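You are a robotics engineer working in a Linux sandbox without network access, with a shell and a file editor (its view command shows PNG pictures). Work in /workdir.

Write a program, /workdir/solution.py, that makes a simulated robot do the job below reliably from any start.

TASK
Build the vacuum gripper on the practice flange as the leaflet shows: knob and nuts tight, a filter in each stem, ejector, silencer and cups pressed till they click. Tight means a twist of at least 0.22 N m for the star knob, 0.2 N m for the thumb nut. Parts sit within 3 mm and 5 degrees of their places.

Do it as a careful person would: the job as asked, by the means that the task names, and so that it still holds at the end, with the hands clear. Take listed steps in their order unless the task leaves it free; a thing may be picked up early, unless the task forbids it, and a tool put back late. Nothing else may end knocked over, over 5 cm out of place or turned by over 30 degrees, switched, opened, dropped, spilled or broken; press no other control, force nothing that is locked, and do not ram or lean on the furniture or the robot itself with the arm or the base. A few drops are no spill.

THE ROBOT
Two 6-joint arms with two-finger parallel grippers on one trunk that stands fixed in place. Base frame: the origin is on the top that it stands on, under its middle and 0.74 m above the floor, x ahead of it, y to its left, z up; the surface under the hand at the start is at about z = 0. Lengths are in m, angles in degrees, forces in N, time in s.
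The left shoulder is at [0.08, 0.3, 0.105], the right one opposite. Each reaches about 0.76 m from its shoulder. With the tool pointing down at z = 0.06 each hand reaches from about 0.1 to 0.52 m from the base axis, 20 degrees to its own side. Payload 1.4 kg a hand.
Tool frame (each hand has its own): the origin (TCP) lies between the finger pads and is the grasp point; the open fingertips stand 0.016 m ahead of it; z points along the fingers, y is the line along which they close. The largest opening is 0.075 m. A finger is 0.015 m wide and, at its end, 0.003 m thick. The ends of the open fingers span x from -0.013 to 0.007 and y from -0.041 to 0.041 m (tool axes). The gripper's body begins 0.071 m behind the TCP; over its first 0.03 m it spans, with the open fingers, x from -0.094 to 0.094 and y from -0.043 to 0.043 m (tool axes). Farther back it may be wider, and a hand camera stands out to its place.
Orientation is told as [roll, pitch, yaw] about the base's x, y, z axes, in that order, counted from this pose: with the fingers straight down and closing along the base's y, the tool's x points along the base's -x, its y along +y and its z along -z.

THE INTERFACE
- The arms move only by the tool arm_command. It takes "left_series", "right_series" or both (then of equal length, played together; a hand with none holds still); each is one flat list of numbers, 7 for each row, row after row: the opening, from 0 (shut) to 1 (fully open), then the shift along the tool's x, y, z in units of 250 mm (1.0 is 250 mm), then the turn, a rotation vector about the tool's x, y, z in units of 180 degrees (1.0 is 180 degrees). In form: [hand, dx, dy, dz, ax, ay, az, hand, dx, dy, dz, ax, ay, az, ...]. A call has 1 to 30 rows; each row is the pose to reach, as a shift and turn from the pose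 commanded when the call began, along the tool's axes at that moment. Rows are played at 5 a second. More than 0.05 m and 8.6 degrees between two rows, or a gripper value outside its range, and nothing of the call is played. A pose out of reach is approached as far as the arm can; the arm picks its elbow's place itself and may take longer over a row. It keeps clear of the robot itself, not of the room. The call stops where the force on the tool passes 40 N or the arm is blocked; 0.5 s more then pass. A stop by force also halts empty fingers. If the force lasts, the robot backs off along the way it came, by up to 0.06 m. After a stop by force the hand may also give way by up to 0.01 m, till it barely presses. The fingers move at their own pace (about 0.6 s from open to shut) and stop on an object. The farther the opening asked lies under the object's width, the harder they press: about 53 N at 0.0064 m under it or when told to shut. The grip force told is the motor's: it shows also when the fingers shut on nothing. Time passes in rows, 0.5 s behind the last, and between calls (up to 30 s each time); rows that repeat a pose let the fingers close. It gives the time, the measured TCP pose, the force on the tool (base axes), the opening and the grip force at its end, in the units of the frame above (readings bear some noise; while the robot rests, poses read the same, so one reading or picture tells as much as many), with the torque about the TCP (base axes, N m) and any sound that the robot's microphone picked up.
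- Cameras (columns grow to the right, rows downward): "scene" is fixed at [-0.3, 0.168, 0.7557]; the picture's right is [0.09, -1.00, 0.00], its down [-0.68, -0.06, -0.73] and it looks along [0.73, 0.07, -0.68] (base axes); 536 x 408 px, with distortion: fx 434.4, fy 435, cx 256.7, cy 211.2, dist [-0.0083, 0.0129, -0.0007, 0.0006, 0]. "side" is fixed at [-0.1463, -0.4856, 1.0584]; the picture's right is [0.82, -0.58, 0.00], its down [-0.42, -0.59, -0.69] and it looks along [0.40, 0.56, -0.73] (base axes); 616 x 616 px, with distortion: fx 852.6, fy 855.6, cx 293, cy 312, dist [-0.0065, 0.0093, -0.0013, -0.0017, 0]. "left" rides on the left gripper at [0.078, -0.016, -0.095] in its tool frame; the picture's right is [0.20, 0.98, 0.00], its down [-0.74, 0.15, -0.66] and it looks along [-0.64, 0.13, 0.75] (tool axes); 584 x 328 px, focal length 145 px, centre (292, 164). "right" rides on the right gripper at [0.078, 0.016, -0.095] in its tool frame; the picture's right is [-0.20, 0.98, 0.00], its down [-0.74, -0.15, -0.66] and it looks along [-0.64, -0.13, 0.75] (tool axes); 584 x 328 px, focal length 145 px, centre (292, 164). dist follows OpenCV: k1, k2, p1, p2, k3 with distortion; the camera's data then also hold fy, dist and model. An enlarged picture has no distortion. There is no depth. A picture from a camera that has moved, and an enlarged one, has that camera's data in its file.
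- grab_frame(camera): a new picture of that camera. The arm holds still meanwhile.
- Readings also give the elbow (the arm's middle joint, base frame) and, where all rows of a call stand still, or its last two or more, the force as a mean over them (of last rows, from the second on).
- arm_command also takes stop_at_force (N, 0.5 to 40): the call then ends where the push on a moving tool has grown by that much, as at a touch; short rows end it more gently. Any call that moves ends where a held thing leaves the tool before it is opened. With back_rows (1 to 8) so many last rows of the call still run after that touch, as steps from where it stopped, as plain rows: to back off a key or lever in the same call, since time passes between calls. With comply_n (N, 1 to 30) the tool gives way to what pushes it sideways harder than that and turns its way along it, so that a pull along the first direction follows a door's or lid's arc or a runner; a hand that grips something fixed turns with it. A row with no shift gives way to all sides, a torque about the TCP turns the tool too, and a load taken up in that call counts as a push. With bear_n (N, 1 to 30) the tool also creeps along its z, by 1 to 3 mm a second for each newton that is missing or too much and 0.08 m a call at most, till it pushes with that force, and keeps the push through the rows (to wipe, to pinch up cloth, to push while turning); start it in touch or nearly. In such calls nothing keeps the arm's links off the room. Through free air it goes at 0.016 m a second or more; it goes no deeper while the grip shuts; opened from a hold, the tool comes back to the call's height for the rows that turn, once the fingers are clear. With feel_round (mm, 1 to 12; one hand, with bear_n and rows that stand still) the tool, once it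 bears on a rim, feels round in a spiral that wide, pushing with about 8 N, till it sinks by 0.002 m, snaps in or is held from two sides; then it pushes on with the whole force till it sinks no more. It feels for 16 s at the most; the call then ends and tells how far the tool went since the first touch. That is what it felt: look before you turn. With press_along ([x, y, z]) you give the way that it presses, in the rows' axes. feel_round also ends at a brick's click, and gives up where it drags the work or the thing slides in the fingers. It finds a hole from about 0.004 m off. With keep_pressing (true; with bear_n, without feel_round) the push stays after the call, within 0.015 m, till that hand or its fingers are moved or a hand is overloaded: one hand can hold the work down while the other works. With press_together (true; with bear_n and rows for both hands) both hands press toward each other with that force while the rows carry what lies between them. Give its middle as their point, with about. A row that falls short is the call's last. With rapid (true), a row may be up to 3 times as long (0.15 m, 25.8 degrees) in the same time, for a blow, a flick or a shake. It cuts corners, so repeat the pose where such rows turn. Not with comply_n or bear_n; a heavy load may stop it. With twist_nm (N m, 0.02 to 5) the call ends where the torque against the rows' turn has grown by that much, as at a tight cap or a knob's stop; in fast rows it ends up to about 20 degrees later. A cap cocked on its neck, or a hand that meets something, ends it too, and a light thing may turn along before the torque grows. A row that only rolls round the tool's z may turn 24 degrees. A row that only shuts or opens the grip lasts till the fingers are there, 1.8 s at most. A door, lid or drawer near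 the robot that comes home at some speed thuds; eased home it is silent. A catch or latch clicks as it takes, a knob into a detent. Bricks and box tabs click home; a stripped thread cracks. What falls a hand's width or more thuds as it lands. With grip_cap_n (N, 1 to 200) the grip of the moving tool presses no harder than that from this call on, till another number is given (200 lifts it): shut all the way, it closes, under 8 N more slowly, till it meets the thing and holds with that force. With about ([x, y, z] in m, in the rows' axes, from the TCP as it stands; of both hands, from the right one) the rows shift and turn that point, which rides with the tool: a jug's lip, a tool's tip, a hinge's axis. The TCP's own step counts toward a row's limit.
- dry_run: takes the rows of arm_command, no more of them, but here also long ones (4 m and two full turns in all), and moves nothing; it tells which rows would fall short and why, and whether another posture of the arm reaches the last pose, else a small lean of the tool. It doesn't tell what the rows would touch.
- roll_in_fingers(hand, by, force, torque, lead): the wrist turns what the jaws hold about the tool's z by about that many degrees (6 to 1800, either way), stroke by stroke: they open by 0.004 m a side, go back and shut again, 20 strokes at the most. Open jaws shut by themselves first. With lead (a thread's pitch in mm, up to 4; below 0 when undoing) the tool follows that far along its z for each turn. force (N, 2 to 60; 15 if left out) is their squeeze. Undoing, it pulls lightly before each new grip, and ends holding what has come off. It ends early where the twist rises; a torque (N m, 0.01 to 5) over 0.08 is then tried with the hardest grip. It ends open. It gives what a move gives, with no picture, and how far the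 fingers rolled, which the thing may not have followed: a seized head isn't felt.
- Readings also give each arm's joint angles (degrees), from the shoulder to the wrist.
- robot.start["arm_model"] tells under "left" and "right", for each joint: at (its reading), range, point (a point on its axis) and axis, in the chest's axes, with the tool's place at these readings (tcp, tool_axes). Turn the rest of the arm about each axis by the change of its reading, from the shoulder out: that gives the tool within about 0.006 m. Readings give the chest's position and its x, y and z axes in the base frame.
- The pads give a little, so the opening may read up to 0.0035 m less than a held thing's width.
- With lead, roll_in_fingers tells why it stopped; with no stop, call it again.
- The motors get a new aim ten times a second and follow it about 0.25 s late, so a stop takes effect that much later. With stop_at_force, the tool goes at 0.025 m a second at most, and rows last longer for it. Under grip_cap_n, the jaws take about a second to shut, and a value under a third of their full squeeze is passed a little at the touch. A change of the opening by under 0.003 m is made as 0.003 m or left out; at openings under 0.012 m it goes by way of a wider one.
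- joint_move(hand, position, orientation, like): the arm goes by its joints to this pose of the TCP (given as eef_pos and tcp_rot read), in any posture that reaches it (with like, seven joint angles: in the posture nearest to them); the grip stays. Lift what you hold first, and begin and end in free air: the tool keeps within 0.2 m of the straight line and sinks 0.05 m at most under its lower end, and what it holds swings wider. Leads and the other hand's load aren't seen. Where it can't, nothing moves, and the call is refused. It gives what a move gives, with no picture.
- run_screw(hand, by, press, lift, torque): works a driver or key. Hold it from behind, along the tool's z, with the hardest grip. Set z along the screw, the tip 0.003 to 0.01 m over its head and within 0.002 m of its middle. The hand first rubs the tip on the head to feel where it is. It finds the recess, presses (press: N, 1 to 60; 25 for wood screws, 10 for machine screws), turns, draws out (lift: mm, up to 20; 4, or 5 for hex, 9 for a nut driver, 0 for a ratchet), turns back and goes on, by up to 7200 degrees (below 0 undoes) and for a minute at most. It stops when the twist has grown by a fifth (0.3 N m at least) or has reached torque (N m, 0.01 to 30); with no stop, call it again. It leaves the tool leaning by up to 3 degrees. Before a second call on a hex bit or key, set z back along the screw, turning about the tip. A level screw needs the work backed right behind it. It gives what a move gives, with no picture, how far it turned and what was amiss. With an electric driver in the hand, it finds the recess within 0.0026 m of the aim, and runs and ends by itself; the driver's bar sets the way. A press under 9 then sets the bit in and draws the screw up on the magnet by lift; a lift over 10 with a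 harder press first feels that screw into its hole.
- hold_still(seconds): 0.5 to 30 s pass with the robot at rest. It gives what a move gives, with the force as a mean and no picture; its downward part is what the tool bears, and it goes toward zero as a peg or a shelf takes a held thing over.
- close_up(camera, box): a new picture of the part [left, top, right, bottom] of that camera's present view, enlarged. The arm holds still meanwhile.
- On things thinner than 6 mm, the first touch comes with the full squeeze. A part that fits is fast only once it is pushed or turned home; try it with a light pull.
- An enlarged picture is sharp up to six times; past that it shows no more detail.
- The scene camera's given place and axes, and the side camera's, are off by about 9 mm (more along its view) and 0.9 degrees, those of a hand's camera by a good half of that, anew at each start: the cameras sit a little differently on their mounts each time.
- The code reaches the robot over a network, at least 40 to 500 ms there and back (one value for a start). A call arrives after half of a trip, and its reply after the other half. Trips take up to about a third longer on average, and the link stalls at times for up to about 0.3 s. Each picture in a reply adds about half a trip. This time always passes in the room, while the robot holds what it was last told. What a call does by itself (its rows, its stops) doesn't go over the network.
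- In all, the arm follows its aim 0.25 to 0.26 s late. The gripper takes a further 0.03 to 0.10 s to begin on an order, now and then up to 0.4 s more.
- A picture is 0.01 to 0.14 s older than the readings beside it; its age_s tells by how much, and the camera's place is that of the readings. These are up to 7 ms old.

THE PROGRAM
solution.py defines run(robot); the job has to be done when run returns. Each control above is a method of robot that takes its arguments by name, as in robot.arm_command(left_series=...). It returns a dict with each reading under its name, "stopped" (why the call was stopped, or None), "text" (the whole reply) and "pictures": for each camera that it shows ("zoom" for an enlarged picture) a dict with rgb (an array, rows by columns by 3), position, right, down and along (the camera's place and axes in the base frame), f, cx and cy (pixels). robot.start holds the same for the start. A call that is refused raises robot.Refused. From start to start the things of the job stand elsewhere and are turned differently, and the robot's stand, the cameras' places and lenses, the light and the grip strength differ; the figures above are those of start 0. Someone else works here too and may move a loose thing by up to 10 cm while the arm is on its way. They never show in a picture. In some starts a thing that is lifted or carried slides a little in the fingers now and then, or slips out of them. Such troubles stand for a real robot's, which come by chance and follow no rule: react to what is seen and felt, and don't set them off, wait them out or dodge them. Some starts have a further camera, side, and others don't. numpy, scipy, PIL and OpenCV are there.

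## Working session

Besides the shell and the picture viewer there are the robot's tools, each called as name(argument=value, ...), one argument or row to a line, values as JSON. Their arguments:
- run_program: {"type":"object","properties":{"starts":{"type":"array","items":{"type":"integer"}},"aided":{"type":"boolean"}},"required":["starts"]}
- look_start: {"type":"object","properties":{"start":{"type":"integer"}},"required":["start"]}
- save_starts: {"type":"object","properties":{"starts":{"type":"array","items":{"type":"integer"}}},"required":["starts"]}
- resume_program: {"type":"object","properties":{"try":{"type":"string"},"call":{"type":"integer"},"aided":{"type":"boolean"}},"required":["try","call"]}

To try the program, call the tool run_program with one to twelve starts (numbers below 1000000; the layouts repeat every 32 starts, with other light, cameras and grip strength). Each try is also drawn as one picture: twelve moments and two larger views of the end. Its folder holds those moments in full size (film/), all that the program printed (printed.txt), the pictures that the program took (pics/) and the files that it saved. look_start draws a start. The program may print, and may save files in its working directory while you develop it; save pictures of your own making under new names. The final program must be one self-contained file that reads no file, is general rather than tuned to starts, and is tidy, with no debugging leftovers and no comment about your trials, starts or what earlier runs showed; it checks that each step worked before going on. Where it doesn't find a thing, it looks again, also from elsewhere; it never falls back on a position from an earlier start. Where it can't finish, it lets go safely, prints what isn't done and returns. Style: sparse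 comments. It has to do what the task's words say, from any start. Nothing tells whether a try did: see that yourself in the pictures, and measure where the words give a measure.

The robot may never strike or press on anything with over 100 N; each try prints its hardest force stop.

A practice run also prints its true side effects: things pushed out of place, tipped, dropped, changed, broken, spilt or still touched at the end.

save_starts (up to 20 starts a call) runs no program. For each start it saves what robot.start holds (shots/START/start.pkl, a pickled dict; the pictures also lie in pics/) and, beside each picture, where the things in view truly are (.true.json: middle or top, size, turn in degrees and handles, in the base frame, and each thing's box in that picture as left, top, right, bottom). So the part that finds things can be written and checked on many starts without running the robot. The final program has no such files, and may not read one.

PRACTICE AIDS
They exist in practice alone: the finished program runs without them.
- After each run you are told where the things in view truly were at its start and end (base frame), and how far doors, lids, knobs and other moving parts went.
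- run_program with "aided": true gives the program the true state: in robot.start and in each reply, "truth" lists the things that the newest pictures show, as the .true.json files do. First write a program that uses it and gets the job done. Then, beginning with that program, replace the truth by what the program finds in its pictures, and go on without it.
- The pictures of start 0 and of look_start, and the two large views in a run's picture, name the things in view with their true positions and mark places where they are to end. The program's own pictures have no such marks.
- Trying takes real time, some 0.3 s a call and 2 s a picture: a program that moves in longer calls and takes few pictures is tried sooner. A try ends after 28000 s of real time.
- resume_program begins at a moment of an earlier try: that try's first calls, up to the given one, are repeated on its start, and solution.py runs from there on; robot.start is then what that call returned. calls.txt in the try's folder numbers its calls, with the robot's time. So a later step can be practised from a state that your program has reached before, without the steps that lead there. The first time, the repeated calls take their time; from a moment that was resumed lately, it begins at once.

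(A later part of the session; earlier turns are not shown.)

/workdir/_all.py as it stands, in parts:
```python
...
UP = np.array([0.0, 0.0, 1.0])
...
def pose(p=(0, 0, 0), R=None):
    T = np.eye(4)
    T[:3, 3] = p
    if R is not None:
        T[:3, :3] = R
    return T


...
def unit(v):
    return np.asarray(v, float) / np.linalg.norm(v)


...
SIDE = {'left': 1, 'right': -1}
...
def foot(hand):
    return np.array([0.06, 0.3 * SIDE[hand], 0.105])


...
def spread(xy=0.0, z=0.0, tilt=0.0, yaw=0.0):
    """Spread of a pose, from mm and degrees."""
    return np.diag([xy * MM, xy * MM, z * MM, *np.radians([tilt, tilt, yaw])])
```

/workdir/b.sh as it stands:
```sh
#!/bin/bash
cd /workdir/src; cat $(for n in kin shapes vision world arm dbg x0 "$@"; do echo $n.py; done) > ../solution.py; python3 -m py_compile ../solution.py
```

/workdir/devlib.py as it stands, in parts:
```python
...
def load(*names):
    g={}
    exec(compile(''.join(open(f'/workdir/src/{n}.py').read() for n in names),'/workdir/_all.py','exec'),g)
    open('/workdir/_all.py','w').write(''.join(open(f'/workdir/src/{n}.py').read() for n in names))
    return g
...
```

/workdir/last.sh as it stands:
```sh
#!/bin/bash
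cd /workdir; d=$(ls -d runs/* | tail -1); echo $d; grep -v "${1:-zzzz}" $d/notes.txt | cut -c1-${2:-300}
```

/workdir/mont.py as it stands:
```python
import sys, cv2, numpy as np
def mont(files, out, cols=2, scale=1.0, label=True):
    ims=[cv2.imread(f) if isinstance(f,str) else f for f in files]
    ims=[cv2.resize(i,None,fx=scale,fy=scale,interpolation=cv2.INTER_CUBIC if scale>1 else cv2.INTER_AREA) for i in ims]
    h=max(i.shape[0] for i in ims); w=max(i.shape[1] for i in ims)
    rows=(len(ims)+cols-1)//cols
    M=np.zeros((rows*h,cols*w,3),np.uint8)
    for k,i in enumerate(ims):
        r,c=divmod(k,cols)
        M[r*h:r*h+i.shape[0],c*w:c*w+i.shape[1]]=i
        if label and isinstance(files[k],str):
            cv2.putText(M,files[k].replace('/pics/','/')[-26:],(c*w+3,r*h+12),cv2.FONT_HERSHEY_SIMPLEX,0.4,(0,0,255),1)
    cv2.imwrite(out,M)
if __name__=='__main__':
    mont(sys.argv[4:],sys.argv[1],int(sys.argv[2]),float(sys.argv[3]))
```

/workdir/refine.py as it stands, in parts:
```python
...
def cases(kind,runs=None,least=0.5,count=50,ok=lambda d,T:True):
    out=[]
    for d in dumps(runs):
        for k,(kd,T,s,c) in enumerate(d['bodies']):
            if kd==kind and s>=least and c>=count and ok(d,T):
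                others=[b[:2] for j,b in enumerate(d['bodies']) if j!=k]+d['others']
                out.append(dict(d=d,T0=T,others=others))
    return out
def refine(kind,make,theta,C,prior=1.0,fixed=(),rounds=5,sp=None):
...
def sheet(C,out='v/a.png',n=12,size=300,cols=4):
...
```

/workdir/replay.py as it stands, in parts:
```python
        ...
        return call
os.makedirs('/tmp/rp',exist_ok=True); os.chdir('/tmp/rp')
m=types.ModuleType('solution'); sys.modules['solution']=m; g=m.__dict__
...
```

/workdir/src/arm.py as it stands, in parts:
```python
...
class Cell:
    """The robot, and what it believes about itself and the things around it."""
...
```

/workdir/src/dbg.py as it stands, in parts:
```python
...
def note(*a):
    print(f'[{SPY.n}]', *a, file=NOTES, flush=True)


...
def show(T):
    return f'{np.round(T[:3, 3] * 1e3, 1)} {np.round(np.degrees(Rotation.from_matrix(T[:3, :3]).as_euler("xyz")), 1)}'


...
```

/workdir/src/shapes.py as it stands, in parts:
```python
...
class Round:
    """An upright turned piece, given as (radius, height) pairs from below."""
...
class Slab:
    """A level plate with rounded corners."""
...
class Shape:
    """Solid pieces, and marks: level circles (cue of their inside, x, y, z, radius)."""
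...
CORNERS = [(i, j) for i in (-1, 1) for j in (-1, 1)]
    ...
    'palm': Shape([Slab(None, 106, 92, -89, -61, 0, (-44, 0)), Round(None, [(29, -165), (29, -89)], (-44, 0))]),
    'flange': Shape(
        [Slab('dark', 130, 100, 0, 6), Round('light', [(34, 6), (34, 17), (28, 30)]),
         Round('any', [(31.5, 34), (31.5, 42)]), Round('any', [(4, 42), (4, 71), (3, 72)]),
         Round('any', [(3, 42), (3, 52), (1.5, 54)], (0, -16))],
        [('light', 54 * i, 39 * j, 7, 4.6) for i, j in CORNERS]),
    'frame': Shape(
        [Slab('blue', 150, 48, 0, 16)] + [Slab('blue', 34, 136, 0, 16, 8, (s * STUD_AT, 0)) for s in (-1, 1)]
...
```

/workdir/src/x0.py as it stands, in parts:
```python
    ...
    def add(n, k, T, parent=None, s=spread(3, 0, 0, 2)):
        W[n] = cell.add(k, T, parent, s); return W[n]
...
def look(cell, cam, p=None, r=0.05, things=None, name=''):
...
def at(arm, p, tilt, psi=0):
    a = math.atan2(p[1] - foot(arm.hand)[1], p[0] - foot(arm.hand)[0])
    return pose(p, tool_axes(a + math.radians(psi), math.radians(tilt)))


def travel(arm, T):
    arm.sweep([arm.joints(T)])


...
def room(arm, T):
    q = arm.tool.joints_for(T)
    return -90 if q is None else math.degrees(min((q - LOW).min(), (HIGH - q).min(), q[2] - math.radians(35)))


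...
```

```bash
cd /workdir && ./last.sh zzz 220; head -30 /tmp/top.txt
```

```text
runs/037_start0
[436] -79.46344042679023 None [-0.3 -0.9  2.9] [ 0.2  3.4 58.3] [-3.4 -0.4  0.5] twist 0.02 0.0248 None clock 858.6 real 15.7
[440] -79.8920150283115 None [1.6 2.  3.5] [-0.1  2.7 57.9] [-1.9  0.6 -0.3] twist 0.06 0.0248 None clock 870.8 real 11.6
[444] -79.81163375019895 None [1.4 2.1 3.7] [-0.2  2.6 58. ] [-2.8 -0.3  0.8] twist -0.01 0.0248 None clock 883.0 real 10.3
[448] -79.77435172570372 None [1.1 0.8 3.4] [-0.   2.8 58. ] [-1.6  0.4  0.5] twist 0.01 0.0248 None clock 895.1 real 13.1
[452] -79.84863211545418 None [1.6 2.8 2.8] [-0.1  2.5 57.9] [ 0.4 -0.5  0.8] twist 0.02 0.0248 None clock 907.3 real 9.8
[456] -79.77432237742302 None [2.3 2.9 1.3] [-0.   2.8 58. ] [ 3.2 -0.7  0.1] twist -0.02 0.0248 None clock 919.5 real 14.4
[460] -79.52193445970978 None [1.8 2.3 1.8] [ 0.   2.5 58.3] [-0.1  0.2  0.7] twist 0.01 0.0248 None clock 931.7 real 16.8
[464] -79.67454920279731 None [1.1 1.5 1.4] [-0.   2.8 58.1] [-1.3 -0.6 -0.2] twist 0.05 0.0248 None clock 943.9 real 17.1
[468] -79.81980421007304 None [1.7 2.3 1.4] [-0.2  2.7 58. ] [-3.7 -0.9  0.6] twist 0.03 0.0248 None clock 956.4 real 16.5
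[472] -79.9739401222901 None [1.2 2.  1.1] [-0.   2.8 57.8] [0.5 0.3 1.9] twist 0.01 0.0248 None clock 968.5 real 15.5
[476] -22.639474827297995 stopped in row 13 (left hand): the torque grew by the amount asked; the commanded pose is now the measured one [-2.   4.3  0.6] [  0.5   2.2 115.2] [ 0.4 -0.2  0.6] twist -0.04 0.0248 None clock
[476] checkpoint seat
[480] 66 68.9 None [-5.4 -2.4 -1.3] [  -0.1    2.  -153.3] [ 2.1 -1.1  1.1] twist 0.20 0.0248 None
[481] 62 65.1 None [-5.3 -1.9 -1.2] [  -0.1    2.  -157.1] [ 0.6  0.  -0.4] twist 0.19 0.0248 None
[482] 58 61.4 None [-5.8 -2.6 -1.7] [  -0.     2.1 -160.8] [-1.1 -0.5 -1.9] twist 0.36 0.0248 None
[483] 54 57.7 None [-5.5 -1.2 -1.4] [   0.     1.9 -164.5] [0.3 1.2 0.4] twist 0.20 0.0248 None
[484] 50 53.7 None [-5.7 -1.  -1.4] [   0.     2.  -168.5] [ 0.3 -0.6  0.6] twist 0.23 0.0248 None
[485] 46 50.2 None [-5.7 -0.8 -1.5] [  -0.    2. -172.] [-0.1 -0.5 -0.8] twist 0.31 0.0248 None
[486] 42 46.2 None [-5.8 -0.6 -1.7] [  -0.2    1.9 -176.1] [-0.4 -0.1 -1.1] twist 0.33 0.0248 None
[487] 38 42.4 None [-6.1 -0.4 -1.2] [  -0.2    2.1 -179.8] [ 2.2 -0.7  0.8] twist 0.42 0.0248 None
[488] 34 38.9 None [-5.7  0.4 -1.3] [ -0.1   2.2 176.7] [ 0.7 -0.1  0.7] twist 0.43 0.0248 None
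[489] 30 34.7 None [-6.   0.7 -1.3] [ -0.3   1.9 172.5] [0.9 0.1 1.2] twist 0.43 0.0248 None
[490] 26 30.4 None [-6.6  1.7 -1.5] [ -0.3   1.9 168.2] [ 0.7 -1.2 -0.2] twist 0.33 0.0248 None
[491] 22 25.9 None [-7.3  2.2 -1.3] [ -0.3   1.7 163.7] [ 1.6  0.5 -0.2] twist 0.22 0.0245 None
[492] 18 21.7 None [-7.2  2.7 -1.4] [ -0.2   1.6 159.5] [ 0.5  0.2 -1.9] twist 0.26 0.0241 None
[493] 14 18.6 None [-7.7  3.  -1.4] [ -0.2   1.5 156.4] [ 1.7 -0.7  0.2] twist 0.44 0.0241 None
[494] 10 15.4 None [-7.4  3.2 -1.6] [ -0.2   1.6 153.2] [ 1.  -1.3 -0.3] twist 0.60 0.0241 None
[495] 6 11.6 None [-7.2  3.9 -1.6] [ -0.2   1.5 149.4] [ 0.5 -1.2  0.1] twist 0.57 0.0241 None
[496] 2 8.1 None [-7.1  4.2 -1.8] [ -0.2   1.5 145.9] [-1.6 -1.8 -2.5] twist 0.62 0.0241 None
[497] -2 4.2 None [-7.4  4.5 -1.6] [ -0.1   1.5 142. ] [-0.6 -1.6 -2.2] twist 0.69 0.0241 None
[498] -6 0.5 None [-7.3  5.  -1.4] [ -0.1   1.5 138.3] [ 0.4 -1.2 -0.8] twist 0.77 0.0241 None
[499] -10 -3.6 None [-7.3  5.5 -1.1] [ -0.    1.4 134.2] [ 0.9 -1.5 -0.9] twist 0.67 0.0245 None
[500] -14 -8.0 None [-7.3  6.1 -1.2] [ -0.1   1.2 129.8] [ 1.3 -1.9 -0.3] twist 0.66 0.0245 None
[501] -18 -11.8 None [-7.   7.6 -1.2] [ -0.   1. 126.] [ 0.5 -0.9 -0.7] twist 0.70 0.0245 None
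[503] look  left [('frame', 0.98, 52), ('keeper', 0.4, 91), ('stem', 0.73, 67), ('stem', 0.73, 26), ('nut', 0.09, 108)] x2 3.6
    1 root      10 -10   65704  13152   9996 S   0.0   0.3   0:24.59 process_a+
    2 root      20   0       0      0      0 S   0.0   0.0   0:00.00 kthreadd
    3 root      20   0       0      0      0 S   0.0   0.0   0:00.00 pool_work+
    4 root       0 -20       0      0      0 I   0.0   0.0   0:00.00 kworker/R+
--
  440 root      20   0   22160  16552   5656 S   0.8   0.4   0:45.19 python3.13
    1 root      10 -10   65704  13152   9996 S   0.2   0.3   0:24.60 process_a+
  676 root      20   0       0      0      0 R   0.2   0.0   0:22.59 kdamond.0
    2 root      20   0       0      0      0 S   0.0   0.0   0:00.00 kthreadd
--
  440 root      20   0   22160  16552   5656 S   0.6   0.4   0:45.22 python3.13
  676 root      20   0       0      0      0 I   0.4   0.0   0:22.61 kdamond.0
    1 root      10 -10   65704  13152   9996 S   0.2   0.3   0:24.61 process_a+
   41 root      20   0       0      0      0 S   0.2   0.0   0:00.30 kcompactd0
--
 4803 agent     20   0  363168  82340  43996 S   6.6   2.0   0:00.33 python3.13
 4800 agent     20   0   18280  14412   8692 S   0.8   0.4   0:00.04 python3.13
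  440 root      20   0   22160  16552   5656 S   0.6   0.4   0:45.25 python3.13
    1 root      10 -10   66260  13620   9996 S   0.2   0.3   0:24.62 process_a+
--
  440 root      20   0   22160  16552   5656 S   0.8   0.4   0:45.29 python3.13
    1 root      10 -10   66256  13616   9996 S   0.4   0.3   0:24.64 process_a+
  676 root      20   0       0      0      0 I   0.4   0.0   0:22.64 kdamond.0
 4803 agent     20   0  363168  82340  43996 S   0.2   2.0   0:00.34 python3.13
--
  440 root      20   0   22160  16552   5656 S   1.0   0.4   0:45.34 python3.13
  676 root      20   0       0      0      0 I   0.4   0.0   0:22.66 kdamond.0
    1 root      10 -10   65748  13180   9996 S   0.2   0.3   0:24.65 process_a+
    2 root      20   0       0      0      0 S   0.0   0.0   0:00.00 kthreadd
--
```

```bash
cd /workdir && cat > src/e2.py <<'EOF'


def main(robot):
    lay = pickle.load(open('/workdir/lay.pkl', 'rb'))
    n = int(os.getcwd().split('start')[-1]) % 32
    note(os.getcwd(), time.time())
    cell = Cell(robot); L = cell.arms[1 if n == 6 else 0]
    fl = cell.add('flange', lay[n]['flange'], None, spread(4, 0, 0, 2))
    for tilt, psi, h in ((20, 0, 0.14), (20, 70, 0.10), (20, -70, 0.10), (35, 0, 0.09), (10, 0, 0.10)):
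        T = at(L, fl.p + h * UP, tilt, psi); T = pose(T[:3, 3] + 0.02 * unit(T[:3, 0] * [-1, -1, 0]), T[:3, :3])
        if room(L, T) < 1: continue
        travel(L, T); look(cell, L.camera, fl.p + 0.03 * UP, 0.07, [fl])
    travel(L, at(L, foot(L.hand) + [0.05, 0.22 * SIDE[L.hand], 0.15], 20))
    for c in cell.fixed: look(cell, c, fl.p + 0.03 * UP, 0.07, [fl])
    note(show(fl.T), show(lay[n]['flange']), time.time())
EOF
./b.sh e2
```

```text
(no output)
```

run_program(
  starts=[0,1,3,6,21,9],
)

```text
start 0: the program ran to its end; ended at 21 s after 13 calls; force stops 0; side effects: none; picture: runs/038_start0/film.png
truly, at the start (base frame, m): gripper frame middle [0.612, 0.511, 0.02], turned -167.0 degrees; cup stem middle [0.458, 0.109, 0.029], turned -120.0 degrees; filter middle [0.414, 0.134, 0.016], turned -120.0 degrees; cup stem middle [0.434, 0.067, 0.029], turned -120.0 degrees; filter middle [0.39, 0.092, 0.016], turned -120.0 degrees; cup stem middle [0.41, 0.026, 0.029], turned -120.0 degrees; filter middle [0.367, 0.05, 0.016], turned -120.0 degrees; cup stem middle [0.386, -0.016, 0.029], turned -120.0 degrees; filter middle [0.343, 0.009, 0.016], turned -120.0 degrees; keeper plate middle [0.754, 0.437, 0.016], turned -47.0 degrees; keeper plate middle [0.803, 0.384, 0.016], turned -47.0 degrees; star knob middle [0.214, 0.264, 0.008], turned -124.0 degrees; suction cup middle [0.334, 0.231, 0.018], turned -146.0 degrees; suction cup middle [0.301, 0.128, 0.018], turned -155.0 degrees; suction cup middle [0.226, 0.064, 0.018], turned -155.0 degrees; suction cup middle [0.169, -0.046, 0.018], turned -143.0 degrees
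truly, at the end (base frame, m): gripper frame middle [0.612, 0.511, 0.02], turned -167.0 degrees; cup stem middle [0.458, 0.109, 0.029], turned -120.0 degrees; filter middle [0.414, 0.134, 0.016], turned -120.0 degrees; cup stem middle [0.434, 0.067, 0.029], turned -120.0 degrees; filter middle [0.39, 0.092, 0.016], turned -120.0 degrees; cup stem middle [0.41, 0.026, 0.029], turned -120.0 degrees; filter middle [0.367, 0.05, 0.016], turned -120.0 degrees; cup stem middle [0.386, -0.016, 0.029], turned -120.0 degrees; filter middle [0.343, 0.009, 0.016], turned -120.0 degrees; keeper plate middle [0.754, 0.437, 0.016], turned -47.0 degrees; keeper plate middle [0.803, 0.384, 0.016], turned -47.0 degrees; star knob middle [0.214, 0.264, 0.008], turned -124.0 degrees; suction cup middle [0.334, 0.231, 0.018], turned -146.0 degrees; suction cup middle [0.301, 0.128, 0.018], turned -155.0 degrees; suction cup middle [0.226, 0.064, 0.018], turned -155.0 degrees; suction cup middle [0.169, -0.046, 0.018], turned -143.0 degrees
calls 13 real 26

start 1: the program ran to its end; ended at 22 s after 13 calls; force stops 0; side effects: none; picture: runs/038_start1/film.png
truly, at the start (base frame, m): gripper frame middle [0.493, 0.444, 0.02], turned -111.0 degrees; cup stem middle [0.477, 0.132, 0.029], turned -118.0 degrees; filter middle [0.432, 0.156, 0.016], turned -118.0 degrees; cup stem middle [0.454, 0.09, 0.029], turned -118.0 degrees; filter middle [0.41, 0.113, 0.016], turned -118.0 degrees; cup stem middle [0.432, 0.047, 0.029], turned -118.0 degrees; filter middle [0.388, 0.071, 0.016], turned -118.0 degrees; cup stem middle [0.41, 0.005, 0.029], turned -118.0 degrees; filter middle [0.365, 0.028, 0.016], turned -118.0 degrees; keeper plate middle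 [0.67, 0.361, 0.016], turned -24.0 degrees; keeper plate middle [0.736, 0.332, 0.016], turned -24.0 degrees; star knob middle [0.253, 0.221, 0.008], turned -105.0 degrees; suction cup middle [0.342, 0.259, 0.018], turned -165.0 degrees; suction cup middle [0.305, 0.128, 0.018], turned -143.0 degrees; suction cup middle [0.173, 0.166, 0.018], turned -140.0 degrees; suction cup middle [0.249, -0.038, 0.018], turned -175.0 degrees
truly, at the end (base frame, m): gripper frame middle [0.493, 0.444, 0.02], turned -111.0 degrees; cup stem middle [0.477, 0.132, 0.029], turned -118.0 degrees; filter middle [0.432, 0.156, 0.016], turned -118.0 degrees; cup stem middle [0.454, 0.09, 0.029], turned -118.0 degrees; filter middle [0.41, 0.113, 0.016], turned -118.0 degrees; cup stem middle [0.432, 0.047, 0.029], turned -118.0 degrees; filter middle [0.388, 0.071, 0.016], turned -118.0 degrees; cup stem middle [0.41, 0.005, 0.029], turned -118.0 degrees; filter middle [0.365, 0.028, 0.016], turned -118.0 degrees; keeper plate middle [0.67, 0.361, 0.016], turned -24.0 degrees; keeper plate middle [0.736, 0.332, 0.016], turned -24.0 degrees; star knob middle [0.253, 0.221, 0.008], turned -105.0 degrees; suction cup middle [0.342, 0.259, 0.018], turned -165.0 degrees; suction cup middle [0.305, 0.128, 0.018], turned -143.0 degrees; suction cup middle [0.173, 0.166, 0.018], turned -140.0 degrees; suction cup middle [0.249, -0.038, 0.018], turned -175.0 degrees
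calls 13 real 28

start 3: the program ran to its end; ended at 23 s after 13 calls; force stops 0; side effects: none; picture: runs/038_start3/film.png
truly, at the start (base frame, m): gripper frame middle [0.253, 0.376, 0.02], turned -99.0 degrees; cup stem middle [0.399, -0.014, 0.029], turned -95.0 degrees; filter middle [0.349, -0.01, 0.016], turned -95.0 degrees; cup stem middle [0.395, -0.062, 0.029], turned -95.0 degrees; filter middle [0.345, -0.058, 0.016], turned -95.0 degrees; cup stem middle [0.391, -0.11, 0.029], turned -95.0 degrees; filter middle [0.341, -0.105, 0.016], turned -95.0 degrees; cup stem middle [0.387, -0.157, 0.029], turned -95.0 degrees; filter middle [0.337, -0.153, 0.016], turned -95.0 degrees; keeper plate middle [0.381, 0.499, 0.016], turned -5.0 degrees; keeper plate middle [0.453, 0.492, 0.016], turned -5.0 degrees; star knob middle [0.172, 0.107, 0.008], turned -68.0 degrees; suction cup middle [0.202, -0.012, 0.018], turned -90.0 degrees; suction cup middle [0.261, -0.099, 0.018], turned -90.0 degrees; suction cup middle [0.191, -0.161, 0.018], turned -71.0 degrees; suction cup middle [0.173, -0.231, 0.018], turned -100.0 degrees
truly, at the end (base frame, m): gripper frame middle [0.253, 0.376, 0.02], turned -99.0 degrees; cup stem middle [0.399, -0.014, 0.029], turned -95.0 degrees; filter middle [0.349, -0.01, 0.016], turned -95.0 degrees; cup stem middle [0.395, -0.062, 0.029], turned -95.0 degrees; filter middle [0.345, -0.058, 0.016], turned -95.0 degrees; cup stem middle [0.391, -0.11, 0.029], turned -95.0 degrees; filter middle [0.341, -0.105, 0.016], turned -95.0 degrees; cup stem middle [0.387, -0.157, 0.029], turned -95.0 degrees; filter middle [0.337, -0.153, 0.016], turned -95.0 degrees; keeper plate middle [0.381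, 0.499, 0.016], turned -5.0 degrees; keeper plate middle [0.453, 0.492, 0.016], turned -5.0 degrees; star knob middle [0.172, 0.107, 0.008], turned -68.0 degrees; suction cup middle [0.202, -0.012, 0.018], turned -90.0 degrees; suction cup middle [0.261, -0.099, 0.018], turned -90.0 degrees; suction cup middle [0.191, -0.161, 0.018], turned -71.0 degrees; suction cup middle [0.173, -0.231, 0.018], turned -100.0 degrees
calls 13 real 32

start 6: the program ran to its end; ended at 21 s after 13 calls; force stops 0; side effects: none; picture: runs/038_start6/film.png
truly, at the start (base frame, m): gripper frame middle [0.2, 0.018, 0.02], turned -79.0 degrees; cup stem middle [0.455, -0.388, 0.029], turned -89.0 degrees; filter middle [0.405, -0.389, 0.016], turned -89.0 degrees; cup stem middle [0.456, -0.436, 0.029], turned -89.0 degrees; filter middle [0.406, -0.437, 0.016], turned -89.0 degrees; cup stem middle [0.457, -0.484, 0.029], turned -89.0 degrees; filter middle [0.407, -0.485, 0.016], turned -89.0 degrees; cup stem middle [0.459, -0.532, 0.029], turned -89.0 degrees; filter middle [0.409, -0.533, 0.016], turned -89.0 degrees; keeper plate middle [0.365, 0.067, 0.016], turned -18.0 degrees; keeper plate middle [0.433, 0.045, 0.016], turned -18.0 degrees; star knob middle [0.17, -0.324, 0.008], turned -127.0 degrees; suction cup middle [0.294, -0.428, 0.018], turned -82.0 degrees; suction cup middle [0.194, -0.431, 0.018], turned -69.0 degrees; suction cup middle [0.329, -0.545, 0.018], turned -66.0 degrees; suction cup middle [0.381, -0.665, 0.018], turned -129.0 degrees
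truly, at the end (base frame, m): gripper frame middle [0.2, 0.018, 0.02], turned -79.0 degrees; cup stem middle [0.455, -0.388, 0.029], turned -89.0 degrees; filter middle [0.405, -0.389, 0.016], turned -89.0 degrees; cup stem middle [0.456, -0.436, 0.029], turned -89.0 degrees; filter middle [0.406, -0.437, 0.016], turned -89.0 degrees; cup stem middle [0.457, -0.484, 0.029], turned -89.0 degrees; filter middle [0.407, -0.485, 0.016], turned -89.0 degrees; cup stem middle [0.459, -0.532, 0.029], turned -89.0 degrees; filter middle [0.409, -0.533, 0.016], turned -89.0 degrees; keeper plate middle [0.365, 0.067, 0.016], turned -18.0 degrees; keeper plate middle [0.433, 0.045, 0.016], turned -18.0 degrees; star knob middle [0.17, -0.324, 0.008], turned -127.0 degrees; suction cup middle [0.294, -0.428, 0.018], turned -82.0 degrees; suction cup middle [0.194, -0.431, 0.018], turned -69.0 degrees; suction cup middle [0.329, -0.545, 0.018], turned -66.0 degrees; suction cup middle [0.381, -0.665, 0.018], turned -129.0 degrees
calls 13 real 24

start 21: the program ran to its end; ended at 23 s after 13 calls; force stops 0; side effects: none; picture: runs/038_start21/film.png
truly, at the start (base frame, m): gripper frame middle [0.526, 0.516, 0.02], turned -127.0 degrees; cup stem middle [0.48, 0.147, 0.029], turned -117.0 degrees; filter middle [0.436, 0.17, 0.016], turned -117.0 degrees; cup stem middle [0.458, 0.104, 0.029], turned -117.0 degrees; filter middle [0.414, 0.127, 0.016], turned -117.0 degrees; cup stem middle [0.436, 0.062, 0.029], turned -117.0 degrees; filter middle [0.392, 0.084, 0.016], turned -117.0 degrees; cup stem middle [0.414, 0.019, 0.029], turned -117.0 degrees; filter middle [0.37, 0.042, 0.016], turned -117.0 degrees; keeper plate middle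 [0.627, 0.423, 0.016], turned -35.0 degrees; keeper plate middle [0.686, 0.382, 0.016], turned -35.0 degrees; star knob middle [0.317, 0.374, 0.008], turned -133.0 degrees; suction cup middle [0.314, 0.236, 0.018], turned -101.0 degrees; suction cup middle [0.268, 0.163, 0.018], turned -120.0 degrees; suction cup middle [0.24, 0.084, 0.018], turned -140.0 degrees; suction cup middle [0.29, -0.066, 0.018], turned -107.0 degrees
truly, at the end (base frame, m): gripper frame middle [0.526, 0.516, 0.02], turned -127.0 degrees; cup stem middle [0.48, 0.147, 0.029], turned -117.0 degrees; filter middle [0.436, 0.17, 0.016], turned -117.0 degrees; cup stem middle [0.458, 0.104, 0.029], turned -117.0 degrees; filter middle [0.414, 0.127, 0.016], turned -117.0 degrees; cup stem middle [0.436, 0.062, 0.029], turned -117.0 degrees; filter middle [0.392, 0.084, 0.016], turned -117.0 degrees; cup stem middle [0.414, 0.019, 0.029], turned -117.0 degrees; filter middle [0.37, 0.042, 0.016], turned -117.0 degrees; keeper plate middle [0.627, 0.423, 0.016], turned -35.0 degrees; keeper plate middle [0.686, 0.382, 0.016], turned -35.0 degrees; star knob middle [0.317, 0.374, 0.008], turned -133.0 degrees; suction cup middle [0.314, 0.236, 0.018], turned -101.0 degrees; suction cup middle [0.268, 0.163, 0.018], turned -120.0 degrees; suction cup middle [0.24, 0.084, 0.018], turned -140.0 degrees; suction cup middle [0.29, -0.066, 0.018], turned -107.0 degrees
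calls 13 real 31

start 9: the program ran to its end; ended at 25 s after 13 calls; force stops 0; side effects: none; picture: runs/038_start9/film.png
truly, at the start (base frame, m): gripper frame middle [0.558, 0.412, 0.02], turned -131.0 degrees; cup stem middle [0.476, 0.043, 0.029], turned -143.0 degrees; filter middle [0.446, 0.083, 0.016], turned -143.0 degrees; cup stem middle [0.438, 0.014, 0.029], turned -143.0 degrees; filter middle [0.408, 0.054, 0.016], turned -143.0 degrees; cup stem middle [0.399, -0.015, 0.029], turned -143.0 degrees; filter middle [0.369, 0.025, 0.016], turned -143.0 degrees; cup stem middle [0.361, -0.043, 0.029], turned -143.0 degrees; filter middle [0.331, -0.004, 0.016], turned -143.0 degrees; keeper plate middle [0.76, 0.388, 0.016], turned -55.0 degrees; keeper plate middle [0.802, 0.329, 0.016], turned -55.0 degrees; star knob middle [0.35, 0.221, 0.008], turned -117.0 degrees; suction cup middle [0.254, 0.238, 0.018], turned -152.0 degrees; suction cup middle [0.291, 0.177, 0.018], turned -152.0 degrees; suction cup middle [0.258, 0.056, 0.018], turned -114.0 degrees; suction cup middle [0.148, 0.059, 0.018], turned -148.0 degrees
truly, at the end (base frame, m): gripper frame middle [0.558, 0.412, 0.02], turned -131.0 degrees; cup stem middle [0.476, 0.043, 0.029], turned -143.0 degrees; filter middle [0.446, 0.083, 0.016], turned -143.0 degrees; cup stem middle [0.438, 0.014, 0.029], turned -143.0 degrees; filter middle [0.408, 0.054, 0.016], turned -143.0 degrees; cup stem middle [0.399, -0.015, 0.029], turned -143.0 degrees; filter middle [0.369, 0.025, 0.016], turned -143.0 degrees; cup stem middle [0.361, -0.043, 0.029], turned -143.0 degrees; filter middle [0.331, -0.004, 0.016], turned -143.0 degrees; keeper plate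 middle [0.76, 0.388, 0.016], turned -55.0 degrees; keeper plate middle [0.802, 0.329, 0.016], turned -55.0 degrees; star knob middle [0.35, 0.221, 0.008], turned -117.0 degrees; suction cup middle [0.254, 0.238, 0.018], turned -152.0 degrees; suction cup middle [0.291, 0.177, 0.018], turned -152.0 degrees; suction cup middle [0.258, 0.056, 0.018], turned -114.0 degrees; suction cup middle [0.148, 0.059, 0.018], turned -148.0 degrees
calls 13 real 35
```

```bash
cd /workdir; for d in $(ls -d runs/* | tail -6); do head -1 $d/notes.txt; tail -1 $d/notes.txt; done
```

```text
[0] /workdir/runs/038_start0 1798088520.1153574
[13] [453.3 262.5   0. ] [   0.     0.  -134.1] [451.8 260.6   0. ] [   0.     0.  -134.9] 1798088546.2809882
[0] /workdir/runs/038_start1 1798088485.990894
[13] [451.2 260.5   0. ] [   0.    0. -135.] [452.8 259.6   0. ] [   0.     0.  -135.7] 1798088514.2109473
[0] /workdir/runs/038_start21 1798088487.7111256
[13] [486.4 295.7   0. ] [   0.     0.  -134.8] [487.7 296.7   0. ] [   0.     0.  -135.1] 1798088518.2750938
[0] /workdir/runs/038_start3 1798088474.681181
[13] [285.4 152.5   0. ] [  0.    0.  -89.8] [285.8 153.    0. ] [  0.   0. -90.] 1798088507.130075
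[0] /workdir/runs/038_start6 1798088526.8792088
[13] [ 284.2 -252.8    0. ] [  0.   0. -90.] [ 285.4 -248.8    0. ] [  0.   0. -90.] 1798088550.942989
[0] /workdir/runs/038_start9 1798088484.5993342
[13] [452.7 260.6   0. ] [   0.    0. -135.] [451.7 260.3   0. ] [   0.     0.  -134.9] 1798088519.5956385
```

```bash
cd /workdir && sed -i "s#os.makedirs('/tmp/rp',exist_ok=True); os.chdir('/tmp/rp')#os.makedirs('/tmp/rp/'+run,exist_ok=True); os.chdir('/tmp/rp/'+run)#" replay.py && ls runs | grep 038 | xargs -P2 -n1 python3 replay.py | grep -v calls; rm -f v/*.png; python3 - <<'EOF'
from refine import *
C=cases('flange',['038'],0.4,100)
refine('flange',lambda l,w,hp,r1,h1,r2,h2,r3,h3,hs,hd,sx,sy,sh,sr,yd,rs,rd: Shape([Slab('dark',l,w,0,hp),Round('light',[(r1,hp),(r1,h1),(r2,h2)]),Round('any',[(r3,h3),(r3,42)]),Round('any',[(4,42),(4,hs-0.8),(rs,hs)]),Round('any',[(3,42),(3,hd-1.5),(rd,hd)],(0,yd))],[('light',sx*i,sy*j,sh,sr) for i,j in CORNERS]+[('any',0,0,42,r3)]),
   dict(l=130,w=100,hp=8,r1=34,h1=19,r2=28,h2=31,r3=31.5,h3=33,hs=72,hd=54,sx=54,sy=39,sh=10,sr=4.6,yd=-16,rs=3.2,rd=1.5),C,prior=2,rounds=7,sp=spread(2,0.7,0.4,0.5))
sheet(C,size=450,n=9,cols=3)
EOF
```

```text
038_start0 7
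038_start1 7
038_start21 7
038_start3 7
038_start6 7
038_start9 7
flange 39 pics, support 0.94 l=129.30±0.06 w=99.42±0.05 hp=7.81±0.04 r1=33.98±0.02 h1=20.65±0.15 r2=28.00±2.00 h2=31.00±2.00 r3=31.53±0.01 h3=34.39±0.03 hs=72.39±0.06 hd=54.00±2.00 sx=54.23±0.03 sy=39.21±0.02 sh=10.17±0.04 sr=4.38±0.01 yd=-16.00±2.00 rs=3.13±0.07 rd=1.50±2.00
```

View /workdir/v/a.png

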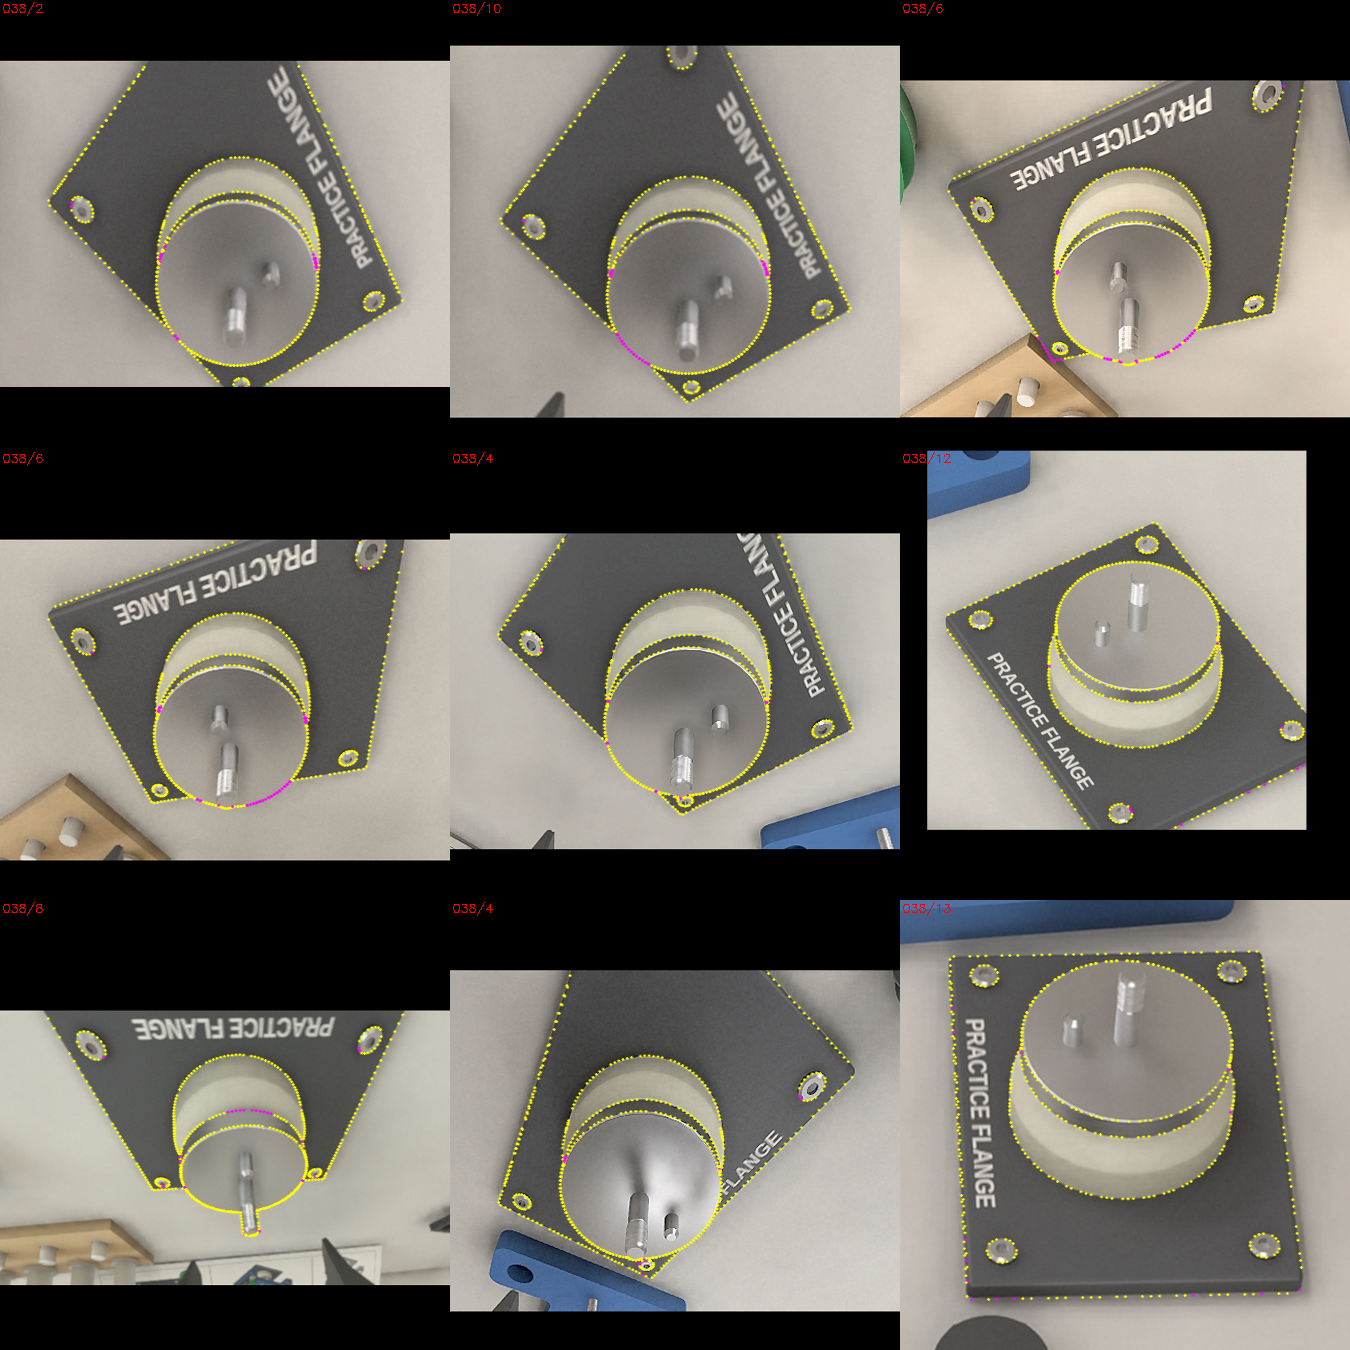

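```bash
cd /workdir && python3 - <<'EOF'
s=open('src/shapes.py').read()
a=s.index("    'flange': Shape("); b=s.index("    'frame': Shape(")
s=s[:a]+"""    'flange': Shape(
        [Slab('dark', 129.4, 99.5, 0, 7.8), Round('light', [(34, 7.8), (34, 20.6), (28, 31)]),
         Round('any', [(31.5, 34.3), (31.5, 42)]), Round('any', [(4, 42), (4, 71.4), (3.2, 72.2)]),
         Round('any', [(3, 42), (3, 52), (1.5, 54)], (0, -16))],
        [('light', 54.2 * i, 39.2 * j, 10.2, 4.4) for i, j in CORNERS] + [('any', 0, 0, 42, 31.5)]),
"""+s[b:]
open('src/shapes.py','w').write(s)
EOF
cat src/e1.py; grep -h "finger" runs/009_start0/notes.txt | head -5; ls shots/*/pics/000_side.png | wc -l; rm -f v/*.png; python3 mont.py v/a.png 3 0.9 shots/{1,3,6,21,5,13}/pics/000_scene.png
```

```text
def main(robot):
    cell = Cell(robot); W = world0(cell); L = cell.arms[0]; cam = L.camera
    travel(L, at(L, (0.3, 0.45, 0.12), 0))
    for w in (0.075, 0.05):
        L.set_width(w); look(cell, cam, np.array(apply(L.T, [-0.01, 0, 0])), 0.055, L.fingers, 'fingers')
    L.set_width(0.075)
    for c in cell.fixed: look(cell, c)
    travel(L, at(L, (0.36, 0.3, 0.15), 20)); look(cell, cam); look(cell, cam, W['flange'].p, 0.1)
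    travel(L, at(L, (0.45, 0.26, 0.125), 35, 50)); look(cell, cam); look(cell, cam, W['flange'].p + 0.03 * UP, 0.07)
    fr = W['frame']; fl = W['flange']
    pick(L, fr, hold(math.pi, math.radians(37), 0.003), 0.075, 0.08)
    checkpoint(W, 'frame held')
    insert(L, fr, fl, pose([0, 0, 0.04]), 0.032, None, 0.09, name='gripper frame')
    release(L, fr, fl, pose([0, 0, 0.04]), 0.07, 'gripper frame', 0.09)
    checkpoint(W, 'frame on')
    kn = W['knob']
    pick(L, kn, hold(heading_at(L, kn.p) - yaw_of(kn.T), 0, 0.003), 0.055, 0.04)
    checkpoint(W, 'knob held')
    insert(L, kn, fr, pose([0, 0, 0.016]), 0.016, heading_at(L, fr.p, 60), 0.06, -0.004, 'star knob', 1)
    checkpoint(W, 'knob on')
[4] look fingers left [('finger+', 0.71, 150), ('finger-', 0.85, 174)] x2 3.9
[6] look fingers left [('finger+', 0.79, 159), ('finger-', 0.89, 187)] x2 3.5
32
```

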